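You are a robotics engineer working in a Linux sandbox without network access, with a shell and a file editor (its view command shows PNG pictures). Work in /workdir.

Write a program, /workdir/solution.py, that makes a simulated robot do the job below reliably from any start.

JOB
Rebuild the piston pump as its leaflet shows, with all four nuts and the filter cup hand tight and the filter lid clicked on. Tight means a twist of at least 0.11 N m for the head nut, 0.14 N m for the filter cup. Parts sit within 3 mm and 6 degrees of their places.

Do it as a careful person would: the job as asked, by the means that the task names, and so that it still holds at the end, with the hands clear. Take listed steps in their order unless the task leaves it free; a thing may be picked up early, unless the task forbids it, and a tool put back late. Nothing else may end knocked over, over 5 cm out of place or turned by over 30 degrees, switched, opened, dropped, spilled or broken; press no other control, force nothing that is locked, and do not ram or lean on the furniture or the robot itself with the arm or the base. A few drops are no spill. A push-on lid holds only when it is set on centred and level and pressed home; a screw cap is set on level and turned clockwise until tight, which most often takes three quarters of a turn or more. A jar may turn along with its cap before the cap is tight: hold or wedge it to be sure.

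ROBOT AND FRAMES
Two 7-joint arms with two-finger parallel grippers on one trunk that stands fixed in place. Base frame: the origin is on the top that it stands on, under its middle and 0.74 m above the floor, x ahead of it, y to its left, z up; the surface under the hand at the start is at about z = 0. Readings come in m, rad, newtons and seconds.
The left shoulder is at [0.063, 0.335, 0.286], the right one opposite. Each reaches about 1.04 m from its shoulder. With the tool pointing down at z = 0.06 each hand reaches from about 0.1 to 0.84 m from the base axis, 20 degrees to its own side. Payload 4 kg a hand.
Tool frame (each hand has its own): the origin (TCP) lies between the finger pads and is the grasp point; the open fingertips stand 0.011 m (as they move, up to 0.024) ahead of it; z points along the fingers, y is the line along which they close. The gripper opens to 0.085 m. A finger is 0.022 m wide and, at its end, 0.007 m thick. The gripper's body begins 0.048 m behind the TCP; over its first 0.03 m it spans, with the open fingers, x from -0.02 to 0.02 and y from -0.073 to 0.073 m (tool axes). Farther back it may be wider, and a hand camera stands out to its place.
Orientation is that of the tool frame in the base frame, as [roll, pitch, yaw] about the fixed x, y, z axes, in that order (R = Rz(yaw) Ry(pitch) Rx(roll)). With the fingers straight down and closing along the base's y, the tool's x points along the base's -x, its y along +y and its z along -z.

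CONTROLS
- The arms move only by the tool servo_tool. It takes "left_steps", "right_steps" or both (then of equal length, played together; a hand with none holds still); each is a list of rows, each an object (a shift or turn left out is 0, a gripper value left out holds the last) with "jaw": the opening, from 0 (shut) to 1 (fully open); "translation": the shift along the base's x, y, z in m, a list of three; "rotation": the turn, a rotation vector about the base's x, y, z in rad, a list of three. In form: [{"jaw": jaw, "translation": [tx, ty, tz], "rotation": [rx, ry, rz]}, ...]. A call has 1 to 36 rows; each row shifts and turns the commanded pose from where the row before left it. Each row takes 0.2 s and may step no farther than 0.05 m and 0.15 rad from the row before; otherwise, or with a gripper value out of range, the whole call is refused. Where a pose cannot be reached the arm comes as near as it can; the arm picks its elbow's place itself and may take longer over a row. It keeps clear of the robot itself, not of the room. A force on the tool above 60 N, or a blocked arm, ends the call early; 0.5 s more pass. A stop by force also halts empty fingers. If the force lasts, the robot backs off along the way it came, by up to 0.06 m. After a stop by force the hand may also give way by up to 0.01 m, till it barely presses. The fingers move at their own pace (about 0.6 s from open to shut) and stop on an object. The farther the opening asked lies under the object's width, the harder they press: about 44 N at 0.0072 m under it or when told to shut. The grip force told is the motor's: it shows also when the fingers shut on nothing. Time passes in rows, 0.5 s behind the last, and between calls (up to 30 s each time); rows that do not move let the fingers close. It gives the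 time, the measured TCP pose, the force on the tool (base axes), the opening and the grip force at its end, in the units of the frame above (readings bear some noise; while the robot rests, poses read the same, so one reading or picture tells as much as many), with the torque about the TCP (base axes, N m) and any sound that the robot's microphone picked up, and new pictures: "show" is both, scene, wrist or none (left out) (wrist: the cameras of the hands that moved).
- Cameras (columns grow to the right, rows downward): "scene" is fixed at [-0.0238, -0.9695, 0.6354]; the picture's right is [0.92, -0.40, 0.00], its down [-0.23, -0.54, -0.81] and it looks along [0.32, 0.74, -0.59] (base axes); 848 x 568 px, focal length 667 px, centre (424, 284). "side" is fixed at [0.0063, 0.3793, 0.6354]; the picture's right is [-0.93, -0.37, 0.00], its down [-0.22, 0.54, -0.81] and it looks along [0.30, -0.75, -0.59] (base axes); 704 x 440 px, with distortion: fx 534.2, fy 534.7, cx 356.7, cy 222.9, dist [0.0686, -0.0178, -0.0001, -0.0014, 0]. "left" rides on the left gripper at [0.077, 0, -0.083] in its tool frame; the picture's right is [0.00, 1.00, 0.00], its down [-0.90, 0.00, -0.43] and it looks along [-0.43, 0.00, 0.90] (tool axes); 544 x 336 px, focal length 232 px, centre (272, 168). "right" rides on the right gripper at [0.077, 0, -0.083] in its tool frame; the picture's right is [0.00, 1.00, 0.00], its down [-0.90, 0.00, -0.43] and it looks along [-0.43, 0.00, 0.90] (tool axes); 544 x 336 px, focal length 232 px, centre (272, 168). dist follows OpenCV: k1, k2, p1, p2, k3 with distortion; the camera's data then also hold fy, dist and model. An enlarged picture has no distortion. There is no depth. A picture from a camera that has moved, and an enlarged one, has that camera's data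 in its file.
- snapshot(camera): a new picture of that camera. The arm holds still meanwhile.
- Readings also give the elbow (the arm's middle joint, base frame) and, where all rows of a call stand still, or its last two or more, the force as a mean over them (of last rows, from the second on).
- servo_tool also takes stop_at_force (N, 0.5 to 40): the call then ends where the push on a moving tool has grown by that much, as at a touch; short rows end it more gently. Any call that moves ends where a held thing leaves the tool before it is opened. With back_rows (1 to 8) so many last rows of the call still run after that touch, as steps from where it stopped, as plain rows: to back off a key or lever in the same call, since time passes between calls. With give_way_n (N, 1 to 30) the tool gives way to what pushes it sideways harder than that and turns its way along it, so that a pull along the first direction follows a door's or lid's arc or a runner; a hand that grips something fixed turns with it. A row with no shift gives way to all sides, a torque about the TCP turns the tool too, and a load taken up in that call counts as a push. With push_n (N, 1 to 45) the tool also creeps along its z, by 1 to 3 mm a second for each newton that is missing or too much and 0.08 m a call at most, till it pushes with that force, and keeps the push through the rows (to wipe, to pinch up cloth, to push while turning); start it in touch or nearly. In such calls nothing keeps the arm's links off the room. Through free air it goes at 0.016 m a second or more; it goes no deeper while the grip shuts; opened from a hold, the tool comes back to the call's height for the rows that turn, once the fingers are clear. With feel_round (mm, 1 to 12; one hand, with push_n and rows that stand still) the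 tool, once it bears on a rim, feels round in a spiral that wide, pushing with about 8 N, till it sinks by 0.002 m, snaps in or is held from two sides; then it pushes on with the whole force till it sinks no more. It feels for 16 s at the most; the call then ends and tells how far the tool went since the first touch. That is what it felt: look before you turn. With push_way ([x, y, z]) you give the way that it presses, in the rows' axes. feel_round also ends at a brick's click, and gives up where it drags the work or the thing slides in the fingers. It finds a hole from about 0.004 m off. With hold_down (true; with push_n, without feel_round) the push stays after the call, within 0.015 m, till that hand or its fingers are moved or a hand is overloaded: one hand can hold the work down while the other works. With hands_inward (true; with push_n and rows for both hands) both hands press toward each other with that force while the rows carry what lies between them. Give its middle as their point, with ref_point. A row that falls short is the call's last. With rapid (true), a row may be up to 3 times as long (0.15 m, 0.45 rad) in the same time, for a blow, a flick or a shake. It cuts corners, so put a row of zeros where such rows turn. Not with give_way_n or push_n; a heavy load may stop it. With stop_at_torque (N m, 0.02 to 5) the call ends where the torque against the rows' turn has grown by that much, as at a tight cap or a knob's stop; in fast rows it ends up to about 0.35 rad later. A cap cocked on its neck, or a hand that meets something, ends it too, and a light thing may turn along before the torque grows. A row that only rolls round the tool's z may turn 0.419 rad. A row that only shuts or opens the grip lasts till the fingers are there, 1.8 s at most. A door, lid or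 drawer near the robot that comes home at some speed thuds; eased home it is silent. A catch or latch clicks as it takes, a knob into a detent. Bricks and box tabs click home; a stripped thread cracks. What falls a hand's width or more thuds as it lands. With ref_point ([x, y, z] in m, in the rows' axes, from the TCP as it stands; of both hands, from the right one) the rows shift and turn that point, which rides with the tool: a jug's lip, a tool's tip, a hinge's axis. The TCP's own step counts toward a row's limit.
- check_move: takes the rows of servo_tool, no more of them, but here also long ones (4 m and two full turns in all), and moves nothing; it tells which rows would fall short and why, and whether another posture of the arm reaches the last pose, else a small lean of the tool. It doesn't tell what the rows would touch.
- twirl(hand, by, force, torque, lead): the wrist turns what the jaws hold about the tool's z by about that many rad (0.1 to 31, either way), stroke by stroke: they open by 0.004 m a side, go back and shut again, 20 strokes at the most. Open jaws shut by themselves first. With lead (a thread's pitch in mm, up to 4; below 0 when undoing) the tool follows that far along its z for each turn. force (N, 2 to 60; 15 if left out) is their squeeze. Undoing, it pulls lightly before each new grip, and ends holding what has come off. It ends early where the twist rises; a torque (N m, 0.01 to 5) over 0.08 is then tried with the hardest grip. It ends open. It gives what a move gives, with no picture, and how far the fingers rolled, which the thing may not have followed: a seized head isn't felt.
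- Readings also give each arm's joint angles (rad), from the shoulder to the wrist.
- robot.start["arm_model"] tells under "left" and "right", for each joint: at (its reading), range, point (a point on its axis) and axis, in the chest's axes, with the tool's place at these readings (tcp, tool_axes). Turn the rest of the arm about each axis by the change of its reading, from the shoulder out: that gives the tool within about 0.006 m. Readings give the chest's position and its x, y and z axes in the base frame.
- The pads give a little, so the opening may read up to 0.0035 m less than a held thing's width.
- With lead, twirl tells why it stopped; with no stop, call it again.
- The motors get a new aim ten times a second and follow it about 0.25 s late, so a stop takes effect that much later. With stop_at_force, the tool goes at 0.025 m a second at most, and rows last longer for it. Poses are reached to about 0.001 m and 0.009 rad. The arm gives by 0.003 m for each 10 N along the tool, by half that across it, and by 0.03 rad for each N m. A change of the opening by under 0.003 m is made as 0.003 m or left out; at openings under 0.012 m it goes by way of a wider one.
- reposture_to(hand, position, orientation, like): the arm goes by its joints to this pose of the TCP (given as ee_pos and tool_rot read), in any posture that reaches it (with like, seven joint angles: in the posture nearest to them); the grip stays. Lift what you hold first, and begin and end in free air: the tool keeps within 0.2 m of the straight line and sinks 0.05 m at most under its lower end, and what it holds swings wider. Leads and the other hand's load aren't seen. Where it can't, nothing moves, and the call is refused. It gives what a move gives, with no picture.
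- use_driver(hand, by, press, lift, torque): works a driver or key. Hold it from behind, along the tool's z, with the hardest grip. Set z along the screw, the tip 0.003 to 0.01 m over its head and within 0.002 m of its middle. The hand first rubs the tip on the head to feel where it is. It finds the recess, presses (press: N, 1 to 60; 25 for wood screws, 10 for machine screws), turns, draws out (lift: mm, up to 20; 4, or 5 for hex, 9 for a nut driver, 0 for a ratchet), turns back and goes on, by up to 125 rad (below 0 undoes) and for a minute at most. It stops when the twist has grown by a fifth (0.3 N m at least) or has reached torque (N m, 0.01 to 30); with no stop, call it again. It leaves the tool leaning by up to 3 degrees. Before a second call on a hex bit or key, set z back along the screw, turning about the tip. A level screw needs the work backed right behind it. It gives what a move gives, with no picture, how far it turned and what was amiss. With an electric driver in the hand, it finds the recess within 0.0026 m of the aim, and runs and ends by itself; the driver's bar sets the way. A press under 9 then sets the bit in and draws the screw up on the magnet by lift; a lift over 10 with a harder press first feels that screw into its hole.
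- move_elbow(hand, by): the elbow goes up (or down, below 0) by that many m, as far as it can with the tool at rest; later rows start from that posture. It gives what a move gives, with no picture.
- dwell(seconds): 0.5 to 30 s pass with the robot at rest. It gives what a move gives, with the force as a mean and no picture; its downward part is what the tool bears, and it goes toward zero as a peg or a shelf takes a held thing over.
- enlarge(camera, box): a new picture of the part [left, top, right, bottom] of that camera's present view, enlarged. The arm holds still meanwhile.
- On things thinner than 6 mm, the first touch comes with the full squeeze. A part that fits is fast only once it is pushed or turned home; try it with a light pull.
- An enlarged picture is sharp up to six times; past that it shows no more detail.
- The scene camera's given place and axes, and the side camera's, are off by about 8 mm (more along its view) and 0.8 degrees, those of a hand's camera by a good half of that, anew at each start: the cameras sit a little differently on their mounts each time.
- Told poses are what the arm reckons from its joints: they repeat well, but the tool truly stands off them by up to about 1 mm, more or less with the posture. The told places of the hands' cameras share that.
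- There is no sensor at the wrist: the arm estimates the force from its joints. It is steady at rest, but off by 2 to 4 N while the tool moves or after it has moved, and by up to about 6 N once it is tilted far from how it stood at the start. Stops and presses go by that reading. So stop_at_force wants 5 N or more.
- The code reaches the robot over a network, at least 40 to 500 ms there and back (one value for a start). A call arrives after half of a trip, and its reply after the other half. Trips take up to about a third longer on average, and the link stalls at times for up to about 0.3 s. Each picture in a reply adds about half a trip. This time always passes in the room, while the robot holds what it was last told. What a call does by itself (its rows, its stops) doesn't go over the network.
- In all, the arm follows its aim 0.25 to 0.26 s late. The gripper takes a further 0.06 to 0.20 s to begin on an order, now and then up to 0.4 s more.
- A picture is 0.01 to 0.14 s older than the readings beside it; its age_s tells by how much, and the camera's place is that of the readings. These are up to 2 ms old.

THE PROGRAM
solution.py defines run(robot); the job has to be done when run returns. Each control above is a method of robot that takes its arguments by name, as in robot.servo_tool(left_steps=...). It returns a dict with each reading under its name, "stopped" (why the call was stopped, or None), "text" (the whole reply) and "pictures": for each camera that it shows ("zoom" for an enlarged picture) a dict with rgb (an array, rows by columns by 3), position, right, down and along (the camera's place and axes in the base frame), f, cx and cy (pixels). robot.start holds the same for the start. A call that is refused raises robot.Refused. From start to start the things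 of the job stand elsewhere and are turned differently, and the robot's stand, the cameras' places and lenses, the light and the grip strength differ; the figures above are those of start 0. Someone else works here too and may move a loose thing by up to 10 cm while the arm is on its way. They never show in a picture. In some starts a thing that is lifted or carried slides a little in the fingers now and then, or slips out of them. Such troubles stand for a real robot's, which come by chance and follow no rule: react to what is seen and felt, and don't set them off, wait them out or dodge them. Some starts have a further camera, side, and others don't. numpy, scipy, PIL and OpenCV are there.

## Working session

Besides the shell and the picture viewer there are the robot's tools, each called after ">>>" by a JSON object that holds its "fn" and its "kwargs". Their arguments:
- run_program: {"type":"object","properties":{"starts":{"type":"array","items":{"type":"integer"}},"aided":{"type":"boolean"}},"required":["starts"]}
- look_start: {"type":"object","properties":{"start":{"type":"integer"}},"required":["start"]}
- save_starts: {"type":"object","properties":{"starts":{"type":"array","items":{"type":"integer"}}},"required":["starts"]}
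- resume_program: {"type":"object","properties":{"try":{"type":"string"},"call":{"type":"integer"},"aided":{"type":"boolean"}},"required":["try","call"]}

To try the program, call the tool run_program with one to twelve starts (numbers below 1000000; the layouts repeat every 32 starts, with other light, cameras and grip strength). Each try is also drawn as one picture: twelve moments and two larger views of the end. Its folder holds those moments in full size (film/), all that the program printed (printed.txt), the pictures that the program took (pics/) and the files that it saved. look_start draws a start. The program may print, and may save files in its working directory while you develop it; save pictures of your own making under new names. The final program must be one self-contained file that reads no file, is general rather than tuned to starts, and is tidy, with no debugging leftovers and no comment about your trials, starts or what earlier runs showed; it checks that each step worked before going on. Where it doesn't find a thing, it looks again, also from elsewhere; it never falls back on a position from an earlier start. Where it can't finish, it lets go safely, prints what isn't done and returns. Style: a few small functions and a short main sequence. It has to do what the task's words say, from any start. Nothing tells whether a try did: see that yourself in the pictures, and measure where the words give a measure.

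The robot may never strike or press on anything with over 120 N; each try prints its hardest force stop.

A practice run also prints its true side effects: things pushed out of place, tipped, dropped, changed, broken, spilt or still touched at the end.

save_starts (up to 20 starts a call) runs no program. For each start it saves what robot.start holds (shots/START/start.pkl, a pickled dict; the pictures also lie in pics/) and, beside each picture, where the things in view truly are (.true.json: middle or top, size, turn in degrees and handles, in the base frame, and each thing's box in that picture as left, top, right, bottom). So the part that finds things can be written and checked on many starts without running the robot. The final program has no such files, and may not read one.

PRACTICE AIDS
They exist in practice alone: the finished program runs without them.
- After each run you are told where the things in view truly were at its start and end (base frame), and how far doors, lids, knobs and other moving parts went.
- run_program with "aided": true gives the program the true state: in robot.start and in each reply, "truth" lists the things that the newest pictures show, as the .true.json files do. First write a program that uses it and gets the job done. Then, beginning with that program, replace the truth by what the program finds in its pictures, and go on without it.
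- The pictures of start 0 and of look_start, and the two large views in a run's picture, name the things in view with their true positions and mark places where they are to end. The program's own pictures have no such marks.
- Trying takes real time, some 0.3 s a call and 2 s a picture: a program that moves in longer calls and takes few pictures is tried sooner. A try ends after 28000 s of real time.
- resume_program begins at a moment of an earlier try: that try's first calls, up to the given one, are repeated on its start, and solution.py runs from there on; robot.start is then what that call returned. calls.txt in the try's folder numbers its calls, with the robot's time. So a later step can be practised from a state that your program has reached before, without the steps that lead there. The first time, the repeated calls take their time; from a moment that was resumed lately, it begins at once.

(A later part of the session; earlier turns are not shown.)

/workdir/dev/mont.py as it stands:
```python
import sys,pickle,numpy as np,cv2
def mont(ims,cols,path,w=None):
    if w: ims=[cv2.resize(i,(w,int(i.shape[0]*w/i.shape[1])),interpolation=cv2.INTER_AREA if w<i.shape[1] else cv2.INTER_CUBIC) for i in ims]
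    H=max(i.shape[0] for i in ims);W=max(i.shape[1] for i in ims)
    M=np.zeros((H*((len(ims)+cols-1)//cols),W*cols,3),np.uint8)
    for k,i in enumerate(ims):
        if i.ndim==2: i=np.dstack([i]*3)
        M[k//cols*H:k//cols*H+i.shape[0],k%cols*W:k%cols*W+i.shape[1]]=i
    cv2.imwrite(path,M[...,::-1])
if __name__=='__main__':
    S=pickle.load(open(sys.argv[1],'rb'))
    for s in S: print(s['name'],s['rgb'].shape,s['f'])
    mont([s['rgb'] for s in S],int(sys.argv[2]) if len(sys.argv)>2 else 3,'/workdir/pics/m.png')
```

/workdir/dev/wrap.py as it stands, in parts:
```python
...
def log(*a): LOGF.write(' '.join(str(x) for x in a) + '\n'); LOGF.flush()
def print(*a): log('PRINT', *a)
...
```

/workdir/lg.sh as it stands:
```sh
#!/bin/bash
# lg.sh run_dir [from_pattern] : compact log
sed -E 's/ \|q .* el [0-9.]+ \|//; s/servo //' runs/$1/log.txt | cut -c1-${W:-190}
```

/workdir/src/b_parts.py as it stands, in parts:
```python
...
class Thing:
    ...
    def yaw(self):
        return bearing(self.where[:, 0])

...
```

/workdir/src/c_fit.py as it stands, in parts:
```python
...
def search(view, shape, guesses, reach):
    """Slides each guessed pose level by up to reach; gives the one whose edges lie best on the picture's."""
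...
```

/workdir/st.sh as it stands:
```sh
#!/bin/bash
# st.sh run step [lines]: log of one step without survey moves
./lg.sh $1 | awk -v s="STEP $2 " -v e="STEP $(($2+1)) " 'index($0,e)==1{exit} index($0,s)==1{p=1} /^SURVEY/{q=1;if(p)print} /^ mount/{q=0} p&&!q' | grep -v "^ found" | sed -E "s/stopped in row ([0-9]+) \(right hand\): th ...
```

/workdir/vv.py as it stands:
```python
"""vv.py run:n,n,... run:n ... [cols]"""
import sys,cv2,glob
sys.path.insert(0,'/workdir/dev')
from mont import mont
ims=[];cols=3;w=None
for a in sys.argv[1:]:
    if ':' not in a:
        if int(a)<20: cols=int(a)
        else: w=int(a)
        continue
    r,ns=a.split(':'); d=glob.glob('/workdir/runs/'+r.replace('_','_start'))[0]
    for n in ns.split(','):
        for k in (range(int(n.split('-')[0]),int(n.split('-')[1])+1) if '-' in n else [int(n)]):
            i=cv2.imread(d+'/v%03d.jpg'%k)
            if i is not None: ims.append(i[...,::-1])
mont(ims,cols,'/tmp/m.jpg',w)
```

View /tmp/m.jpg

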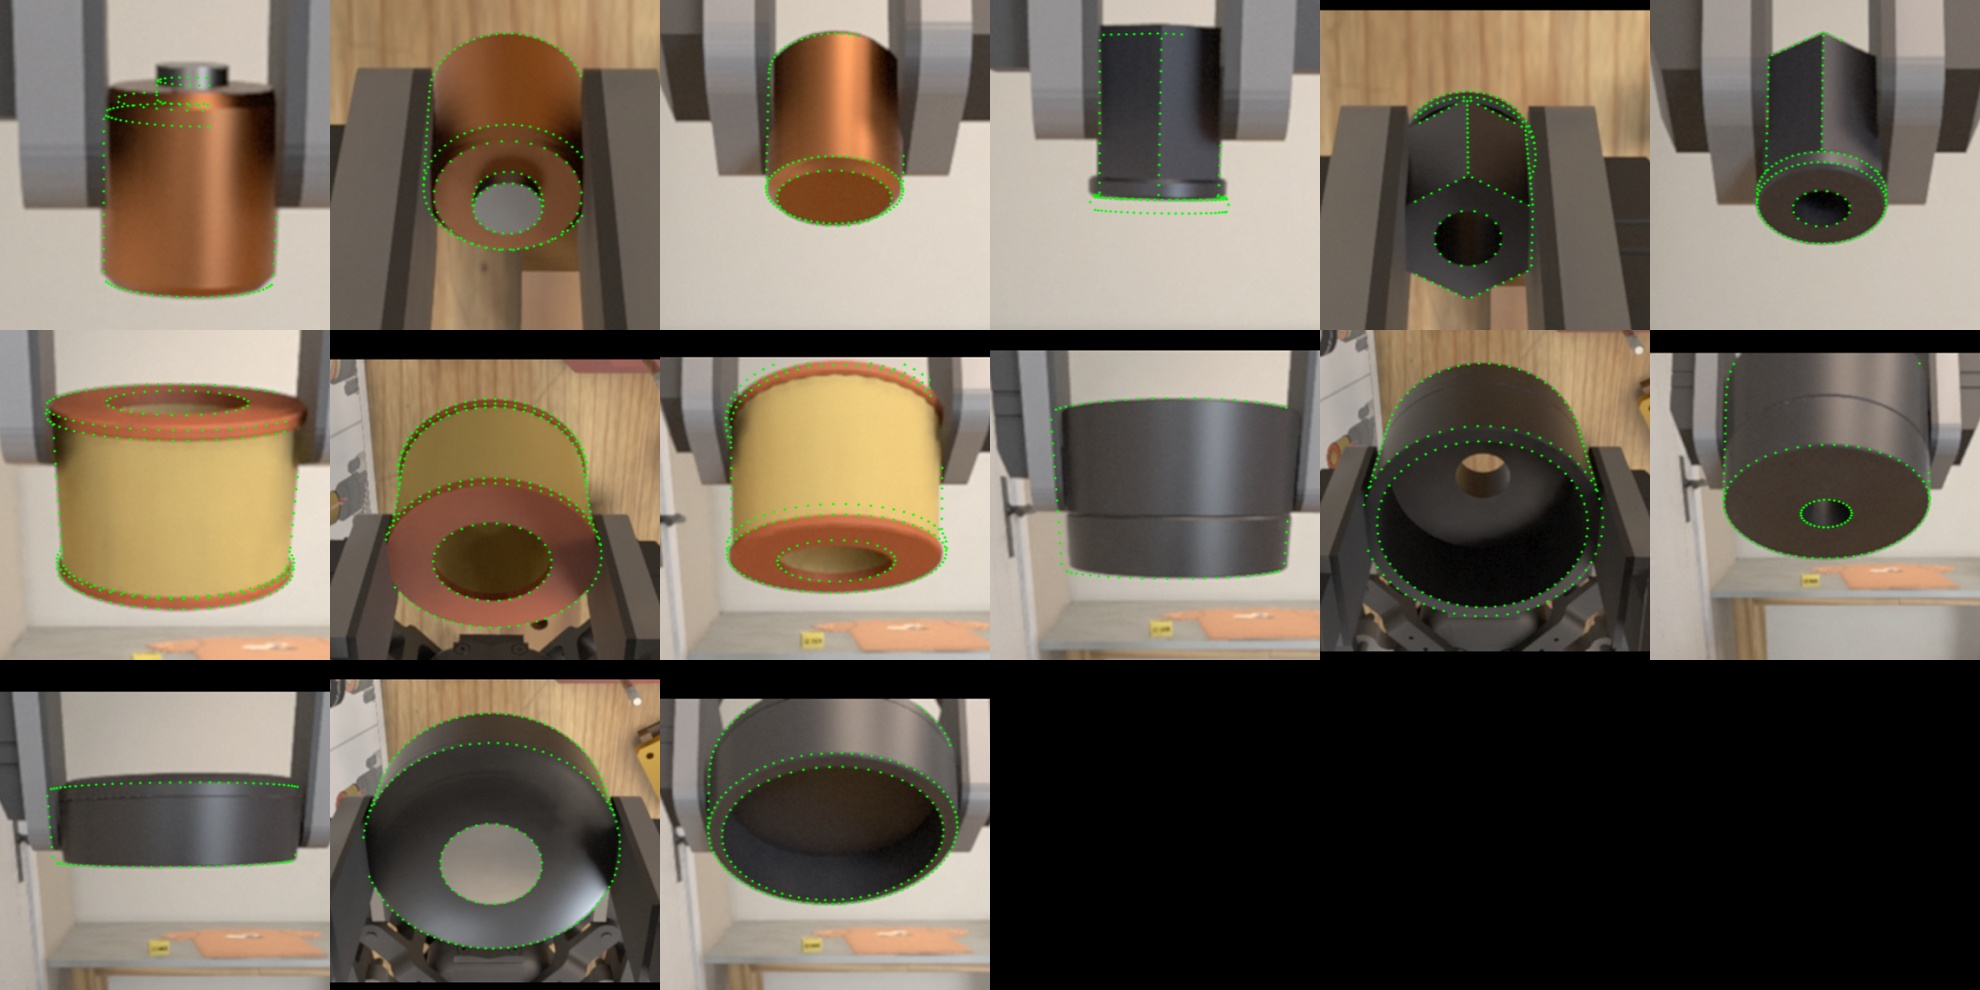

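```bash
cd /workdir && for s in 66 67 69 72 74 75; do grep -A1 "fit hover" runs/025_start$s/log.txt | grep -v "^--" | paste - - | sed -E 's/ fit hover ([a-z ]+) \[([^]]*)\] yaw.*tilt \[([^]]*)\] moved.* score ([0-9.]+).*fit ([0-9]+) recognise \[([^]]*)\].*score ([0-9.]+)/\1 | \2 | \3 | \4 \7 n\5 | \6/; s/  +/ /g' | sed "s/^/$s /"; done | sort -k2,3 -s | awk -F'|' '{split($5,a," "); split($2,b," "); printf "%s%s at %d,%d dz=%.1f%s\n",$1,$4,b[1],b[2],a[3]-b[3],($3~/5[0-9]\./?" LY":"")}' | paste - - | column -t -s$'\t'; W=200 ./st.sh 025_start66 4 24 | cut -c1-130
```

```text
STEP 4 disc valve call 137 real 227
 #139 235.9 6 [142.8 34.5 173.7] F [-0.1, 1.4, -0.3] Mz 0.06 w 27.3 0.0
 #140 240.2 2 sf14 [142.9 34.3 90.5] F [1.1, 1.5, -1.5] Mz -0.07 w 27.3 0.0
 fit hover disc valve [142.96 34.75 0. ] yaw 2.8 tilt [0. 0.] moved [0.1 0.19 0. ] score 0.69
 fit 38 recognise [142.96 33.81 -1.71] yaw 0.9 tilt [0. 0.] score 0.74
 #143 243.3 2 [142.3 34.8 55.2] F [1.1, 1.4, 0.0] Mz -0.04 w 27.3 0.1
 #144 245.4 6 sf8 [142. 34.8 30.2] F [0.7, 1.5, -1.3] Mz 0.05 w 27.3 0.1
 #145 247.1 2 [142.1 34.9 30.2] F [0.7, 1.8, -1.5] Mz 0.1 w 14.7 37.9
 #146 248.8 3 [142.4 35.3 69.9] F [2.0, 0.9, 0.1] Mz 0.18 w 14.7 37.4
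 #147 252.4 10 [ 331.4 -174.6 180.2] F [1.5, 0.3, -0.2] Mz -0.01 w 14.7 37.7
 fit 39 measure_load [ 333.11 -176.68 148.11] yaw 89.6 tilt [-0.2 0.23] score 0.67
 fit measure_load(free) [ 333.06 -176.9 148.22] yaw 89.6 tilt [-0.09 1.82] score 0.74
 fit 40 measure_pump [ 331.72 -103.63 0.49] yaw 90.1 tilt [0. 0.] score 0.66
 #150 256.2 3 [ 329.9 -113.6 182.7] F [1.6, 1.7, -0.4] Mz 0.07 w 14.7 37.7
 #151 258.9 2 sf10 [ 330.1 -114.2 139.1] F [0.3, 0.4, -1.6] Mz -0.07 w 14.7 37.4
 fit 41 measure_load [ 331.07 -116.74 106.17] yaw 89.5 tilt [ 0.17 -0.32] score 0.63
 fit measure_load(free) [ 331.15 -116.16 107.41] yaw 89.3 tilt [0.29 1.61] score 0.74
 #153 260.7 1 [ 330.7 -112.4 139. ] F [1.3, 0.2, -1.4] Mz -0.03 w 14.7 37.3
 fit 42 measure_load [ 331.37 -114.98 106.32] yaw 90.7 tilt [0.47 0.1 ] score 0.60
 fit measure_load(free) [ 331.49 -114.52 107.49] yaw 90.1 tilt [0.27 2.26] score 0.76
 #155 264.0 9 sf7 [ 330.6 -112.4 131.8] F [0.9, -0.2, 1.3] Mz 0.03 w 14.7 38.3
 #156 265.9 4 sf7 [ 330.6 -112.3 131.8] F [0.7, 0.7, -0.1] Mz 0.07 w 14.7 38.2 STOP4 force
 fit 43 measure_load [ 331.3 -115.35 99.03] yaw 91.6 tilt [0.58 0.11] score 0.62
 fit measure_load(free) [ 331.37 -114.81 100.28] yaw 91.4 tilt [0.38 2.38] score 0.74bash: column: command not found
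```

```bash
cd /workdir && cat > hov.py <<'EOF'
import re,sys,glob,collections
R=collections.defaultdict(list)
for f in sorted(sum((glob.glob('/workdir/runs/%s*/log.txt'%a) for a in sys.argv[1:]),[])):
    t=open(f).read()
    for m in re.finditer(r'fit hover ([a-z ]+) \[([^\]]*)\] yaw.*?tilt \[([^\]]*)\].*score ([\d.]+)\n fit (\d+) recognise \[([^\]]*)\].*score ([\d.]+)',t):
        a,b=[list(map(float,m[k].split())) for k in (2,6)]; ly=max(abs(float(x)) for x in m[3].split())>30
        R[m[1]].append('%s:%s %s/%s dz%.1f%s%s'%(re.search(r'start(\d+)',f)[1],m[5],m[4],m[7],b[2]-a[2],' LY' if ly else '',' FAR' if a[1]>200 else ''))
for k,v in R.items(): print(k,'|',', '.join(v))
EOF
python hov.py 025
```

```text
finned cylinder | 66:1 0.88/0.88 dz0.1, 67:1 0.86/0.85 dz-0.1, 69:1 0.77/0.77 dz0.0, 72:1 0.91/0.92 dz-0.2, 74:1 0.83/0.84 dz-0.1, 75:1 0.67/0.75 dz-0.7
piston | 66:8 0.55/0.58 dz0.8, 67:9 0.56/0.58 dz0.6, 67:10 0.10/0.10 dz-0.8, 67:11 0.12/0.12 dz0.3, 67:12 0.24/0.26 dz1.1, 67:13 0.13/0.13 dz0.9, 67:14 0.10/0.11 dz0.4, 67:15 0.26/0.27 dz0.9, 69:8 0.47/0.54 dz1.1, 72:11 0.50/0.57 dz1.0, 74:11 0.56/0.57 dz0.5, 75:11 0.46/0.49 dz0.6
valve plate | 66:18 0.68/0.87 dz1.0, 69:17 0.66/0.85 dz1.1, 72:19 0.76/0.86 dz0.7, 72:20 0.67/0.81 dz0.7, 74:18 0.83/0.88 dz0.5, 75:20 0.83/0.83 dz0.1
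disc valve | 66:28 0.66/0.71 dz-2.1, 66:38 0.69/0.74 dz-1.7, 66:46 0.00/0.00 dz0.0, 66:47 0.58/0.61 dz-0.4 LY FAR, 66:48 0.56/0.59 dz1.8 FAR, 69:34 0.65/0.70 dz-1.7, 69:42 0.68/0.72 dz-1.7, 72:28 0.60/0.65 dz-2.1, 72:38 0.70/0.72 dz-1.3, 72:39 0.06/0.05 dz-0.7 LY, 72:40 0.74/0.76 dz-1.1, 74:25 0.72/0.75 dz-1.7, 74:35 0.00/0.00 dz0.0, 74:36 0.69/0.71 dz-1.2, 75:30 0.66/0.67 dz-1.5, 75:38 0.65/0.66 dz-1.5
cylinder head | 69:51 0.61/0.67 dz0.6, 72:50 0.69/0.70 dz0.3, 75:46 0.69/0.70 dz0.2
head nut | 69:58 0.72/0.72 dz-0.1, 69:67 0.66/0.67 dz0.3, 69:81 0.75/0.75 dz-0.2, 69:94 0.73/0.74 dz0.2, 72:58 0.77/0.78 dz-0.3, 72:59 0.73/0.73 dz-0.4, 72:68 0.71/0.71 dz-0.1, 72:81 0.73/0.73 dz0.1, 72:90 0.71/0.72 dz0.9, 75:56 0.64/0.64 dz-0.3, 75:70 0.66/0.66 dz-0.1, 75:79 0.68/0.69 dz-0.6, 75:94 0.70/0.71 dz-0.5
filter cup | 72:102 0.65/0.67 dz-0.3, 75:107 0.59/0.67 dz-0.6
pleated filter | 75:119 0.43/0.68 dz-1.6
filter lid | 75:143 0.72/0.77 dz0.5
```

```bash
cd /workdir && python vv.py 025_66:45-48 025_72:37-40 4 480;  W=200 ./st.sh 025_start72 4 30 | cut -c1-150
```

```text
STEP 4 disc valve call 164 real 309
 #166 300.6 3 [378.6 -77.7 174.3] F [0.6, 0.9, 1.0] Mz -0.12 w 26.8 0.1
 #167 304.8 2 sf14 [377.7 -77.1 89.7] F [1.1, 1.1, 1.5] Mz 0.03 w 26.8 0.1
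 fit hover disc valve [378.13 -77.8 0. ] yaw 4.9 tilt [0. 0.] moved [ 0.09 -0.44 0. ] score 0.70
 fit 38 recognise [377.54 -78.13 -1.31] yaw 6.7 tilt [0. 0.] score 0.72
 #170 308.1 2 [378.3 -76.5 54.7] F [0.2, 0.3, 0.2] Mz 0.02 w 26.8 0.0
 #171 310.3 6 sf8 [378.2 -76. 36.1] F [0.6, 0.6, 0.7] Mz -0.03 w 26.8 0.0 STOP6 force
 #172 311.8 3 [378. -77. 96.9] F [1.2, 2.0, 0.6] Mz -0.08 w 26.8 0.0
 #174 316.1 12 [377.7 -76.7 173. ] F [0.3, 2.4, -0.3] Mz -0.08 w 26.8 0.1
 #175 320.3 2 sf14 [378.5 -78.4 90.1] F [0.7, 0.7, 1.6] Mz 0.11 w 26.8 0.1
 fit hover disc valve [376.26 -81.83 19. ] yaw -86.5 tilt [-57.19 -3.52] moved [-10.1 -4.53 10.75] score 0.06
 fit 39 recognise [375.94 -81.61 18.26] yaw -86.8 tilt [-57.21 -3.16] score 0.05
PRINT Trying again: the disc valve is not where it was seen.
 #177 323.0 2 [378.5 -78.4 90.1] F [0.5, 0.8, 1.8] Mz 0.09 w 85.2 0.0
SURVEY
 mount [ 2.61 -0.48 3.52] [ 3.93 -1.09 -1.71] pump [280.32 -55.27 0. ] yaw 89.9 tilt [0. 0.]
 #202 383.1 17 [ 380.3 -130.1 162.1] F [0.4, -0.1, 0.9] Mz -0.15 w 27.2 0.1
 #203 386.8 2 sf14 [ 380.7 -131.5 90.2] F [1.0, 1.7, 0.4] Mz -0.01 w 27.2 0.0
 fit hover disc valve [ 380.68 -131.15 0. ] yaw -3.9 tilt [0. 0.] moved [ 0.08 -0.58 0. ] score 0.74
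 fit 40 recognise [ 380.09 -131.11 -1.13] yaw -1.4 tilt [0. 0.] score 0.76
 #206 390.2 2 [ 381.2 -130. 54.8] F [-0.6, 0.4, 0.8] Mz -0.12 w 27.2 0.0
 #207 392.3 6 sf8 [ 381.3 -129.8 29.6] F [0.4, 1.3, 1.4] Mz -0.04 w 27.2 0.1
 #208 394.7 2 [ 380.3 -129.5 29.9] F [0.7, 1.6, 1.1] Mz -0.09 w 14.8 22.2
 #209 396.2 3 [ 380.7 -129.8 69.7] F [0.6, 0.0, 0.7] Mz -0.14 w 14.8 21.7
 #210 400.1 15 [ 280.1 -126.9 180.6] F [0.1, 0.8, 0.0] Mz -0.16 w 14.8 22.2
 fit 41 measure_load [ 279.92 -130.3 148.52] yaw 85.4 tilt [0.04 0.11] score 0.66
 fit measure_load(free) [ 279.75 -130.64 148.52] yaw 90.4 tilt [0.67 1.54] score 0.74
 fit 42 measure_pump [280.67 -55.53 0.23] yaw 89.8 tilt [0. 0.] score 0.55
 #213 402.8 3 [280.3 -63.1 181.7] F [0.5, -0.3, 1.1] Mz -0.1 w 14.8 21.3
 #214 405.4 2 sf10 [280.5 -64.3 138.3] F [1.1, 1.0, 0.6] Mz 0.02 w 14.8 22.3
```

View /tmp/m.jpg

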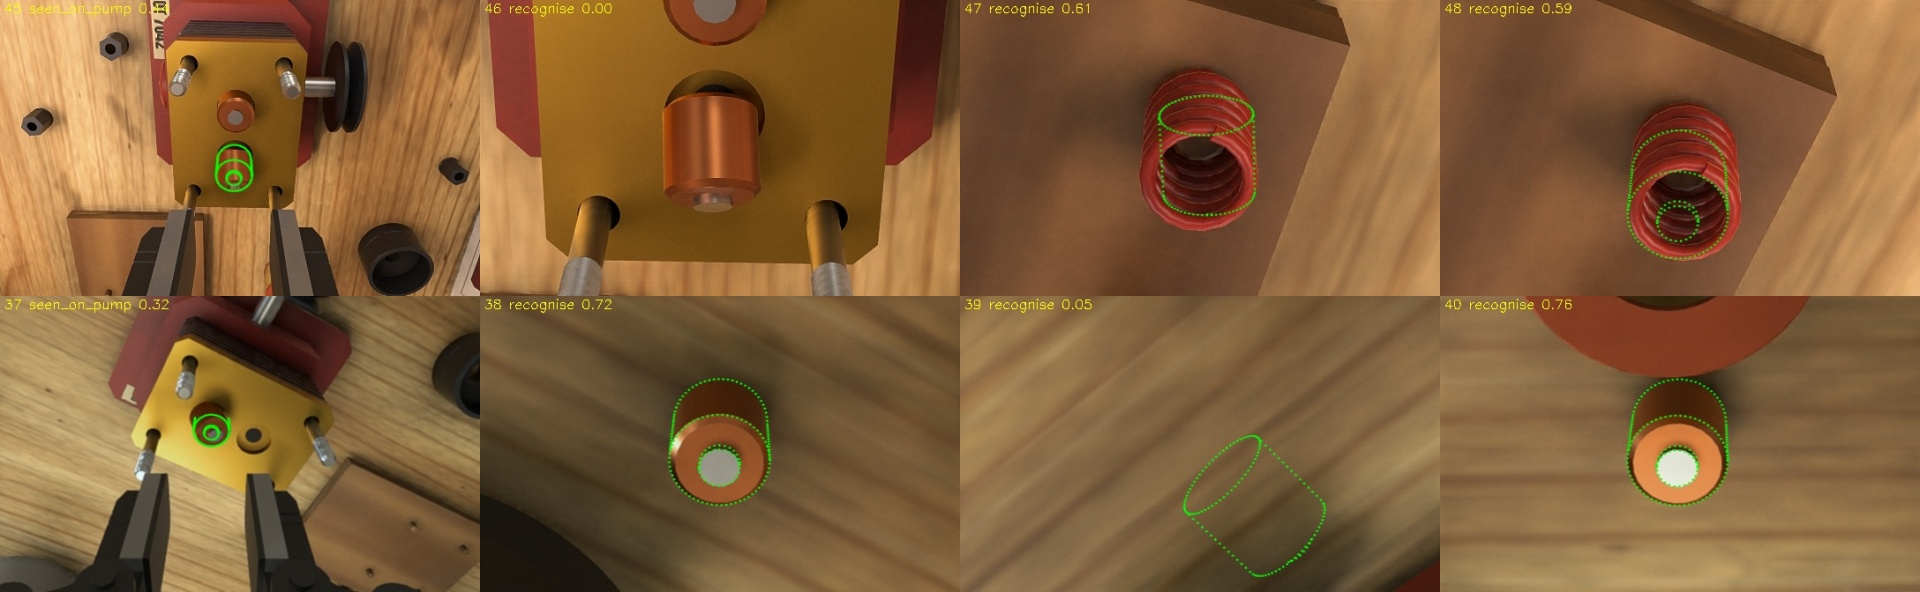

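```bash
cd /workdir && python vv.py 025_75:46,49,108,109,115,116,121,145,149 3
```

```text
(no output)
```

View /tmp/m.jpg

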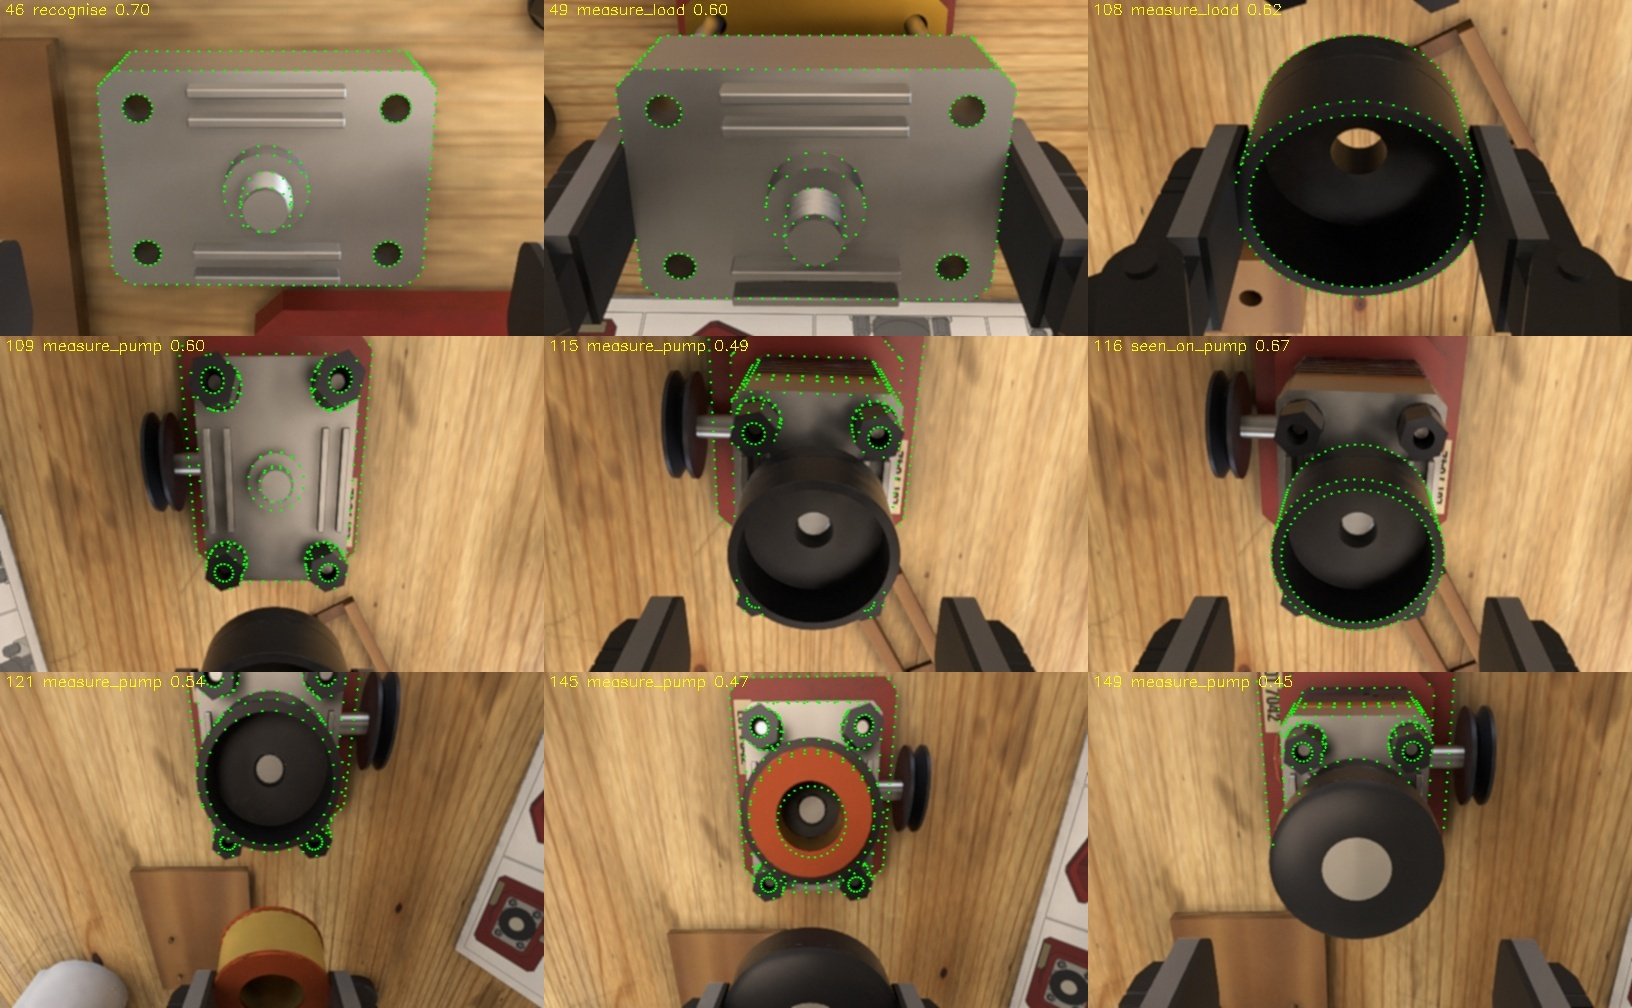

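```bash
cd /workdir && W=250 ./st.sh 025_start69 2 75 | grep -v "(free)" | cut -c1-175 | tail -n +7 | sed -E "s/\{'push_n.*\]\}/FEEL/"; python vv.py 025_69:19,20,23,24,25,28 3
```

```text
 #85 139.7 6 sf8 [371.9 -32.2 31.8] F [-0.9, -0.3, 0.0] Mz 0.19 w 68.0 0.1
 #86 141.5 2 [371.9 -32.2 32.1] F [-0.2, -0.8, 0.0] Mz 0.06 w 55.9 40.9
 #87 142.8 3 [372.3 -32.3 72.2] F [-1.4, -1.0, -4.1] Mz -0.21 w 55.9 40.8
 #88 145.0 6 [ 328. -144.7 172.2] F [-0.4, 1.0, -2.6] Mz 0.14 w 55.9 40.7
 fit 18 measure_load [ 327.56 -144.38 152.25] yaw 89.9 tilt [ 0.02 -0. ] score 0.78
 fit 19 measure_pump [ 329.23 -203.8 -0.24] yaw 89.9 tilt [0. 0.] score 0.55
 #91 147.0 2 [ 330.4 -203.6 169.3] F [-0.1, 1.6, -3.1] Mz -0.08 w 55.9 40.8
 #92 148.3 1 sf10 [ 330.5 -203. 157.2] F [0.5, -0.3, -1.6] Mz 0.02 w 55.9 41.4
 fit 20 measure_load [ 329.74 -203.37 137.88] yaw 89.9 tilt [0.06 0.08] score 0.76
 #94 149.7 1 [ 330.2 -204. 157.7] F [0.2, -0.3, -1.9] Mz -0.01 w 55.9 41.0
 fit 21 measure_load [ 329.66 -204.56 138.2 ] yaw 89.9 tilt [0.07 0.19] score 0.74
 #96 151.1 1 [ 329.3 -203. 157. ] F [-0.2, -0.5, -2.0] Mz 0.08 w 55.9 40.9
 fit 22 measure_load [ 328.59 -203.39 137.43] yaw 89.9 tilt [0.09 0.31] score 0.71
 #98 152.5 1 [ 330.1 -203.2 157.3] F [-0.9, -0.6, -2.6] Mz -0.11 w 55.9 40.7
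 fit 23 measure_load [ 329.06 -203.65 137.9 ] yaw 89.9 tilt [-0.42 -0.1 ] score 0.69
 #100 155.5 9 sf7 [ 329.7 -203.8 149.6] F [-0.7, -1.1, -1.8] Mz 0.13 w 55.9 40.9
 #101 157.2 7 sf12 [ 330.4 -204.1 138.5] F [-1.0, -1.8, -3.7] Mz -0.3 w 55.9 40.8 STOP5 force
 fit 24 measure_load [ 329.33 -205. 119.78] yaw 89.7 tilt [-0.23 -0.36] score 0.27
 #103 158.7 1 [ 329.8 -204. 142.3] F [-0.6, -3.3, -4.7] Mz -0.13 w 55.9 40.7
 fit 26 measure_load [ 329.09 -203.76 122.47] yaw 90.0 tilt [ 0.29 -3.44] score 0.74
 #105 160.1 1 [ 329.7 -203.1 142.4] F [-0.3, -3.5, -3.9] Mz -0.02 w 55.9 40.8
 fit 27 measure_load [ 329.36 -203.8 122.78] yaw 90.0 tilt [-0.21 -0.86] score 0.77
 #107 161.7 1 [ 329.9 -202.9 142.5] F [-0.6, -1.2, -3.1] Mz 0.02 w 55.9 40.9
 fit 28 measure_load [ 329.39 -203.84 123.06] yaw 90.1 tilt [-0.21 0.19] score 0.71
 #109 164.4 9 sf7 [ 330.1 -202.8 139. ] F [-0.4, -0.3, -2.4] Mz 0.16 w 55.9 40.6 STOP8 force
 fit 29 measure_load [ 329.44 -204.09 119.78] yaw 90.0 tilt [-0.06 0.19] score 0.69
 #111 165.8 1 [ 330. -202.7 143.3] F [0.5, -2.2, -2.6] Mz -0.11 w 55.9 40.4
 fit 30 measure_load [ 329.29 -204.1 123.87] yaw 90.0 tilt [-0.15 0.3 ] score 0.68
 #113 168.8 9 sf7 [ 329.9 -202.7 134.6] F [0.3, 0.4, -2.0] Mz 0.2 w 55.9 40.3
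 #114 170.3 4 sf12 [ 330. -202.8 115.9] F [0.1, -0.8, -1.7] Mz 0.16 w 55.9 41.0
 #115 172.3 6 sf7 [ 330.1 -202.7 114.3] F [0.4, -0.5, -2.3] Mz 0.08 w 55.9 40.7 STOP6 force
 fit 31 measure_load [ 329.37 -203.95 94.57] yaw 90.0 tilt [-0.1 0.37] score 0.67
 #117 174.2 2 [ 330.1 -202.7 114.4] F [0.6, -0.8, 0.5] Mz 0.1 w 65.7 0.1
 #118 175.8 4 [ 329.8 -202.5 208.8] F [0.0, -1.1, -0.2] Mz -0.1 w 65.7 0.0
 fit 32 measure_pump [ 328.67 -203.25 -0.81] yaw 89.9 tilt [0. 0.] score 0.53
 fit 33 seen_on_pump [ 329.11 -203.51 94.65] yaw 90.0 tilt [0. 0.] score 0.68
```

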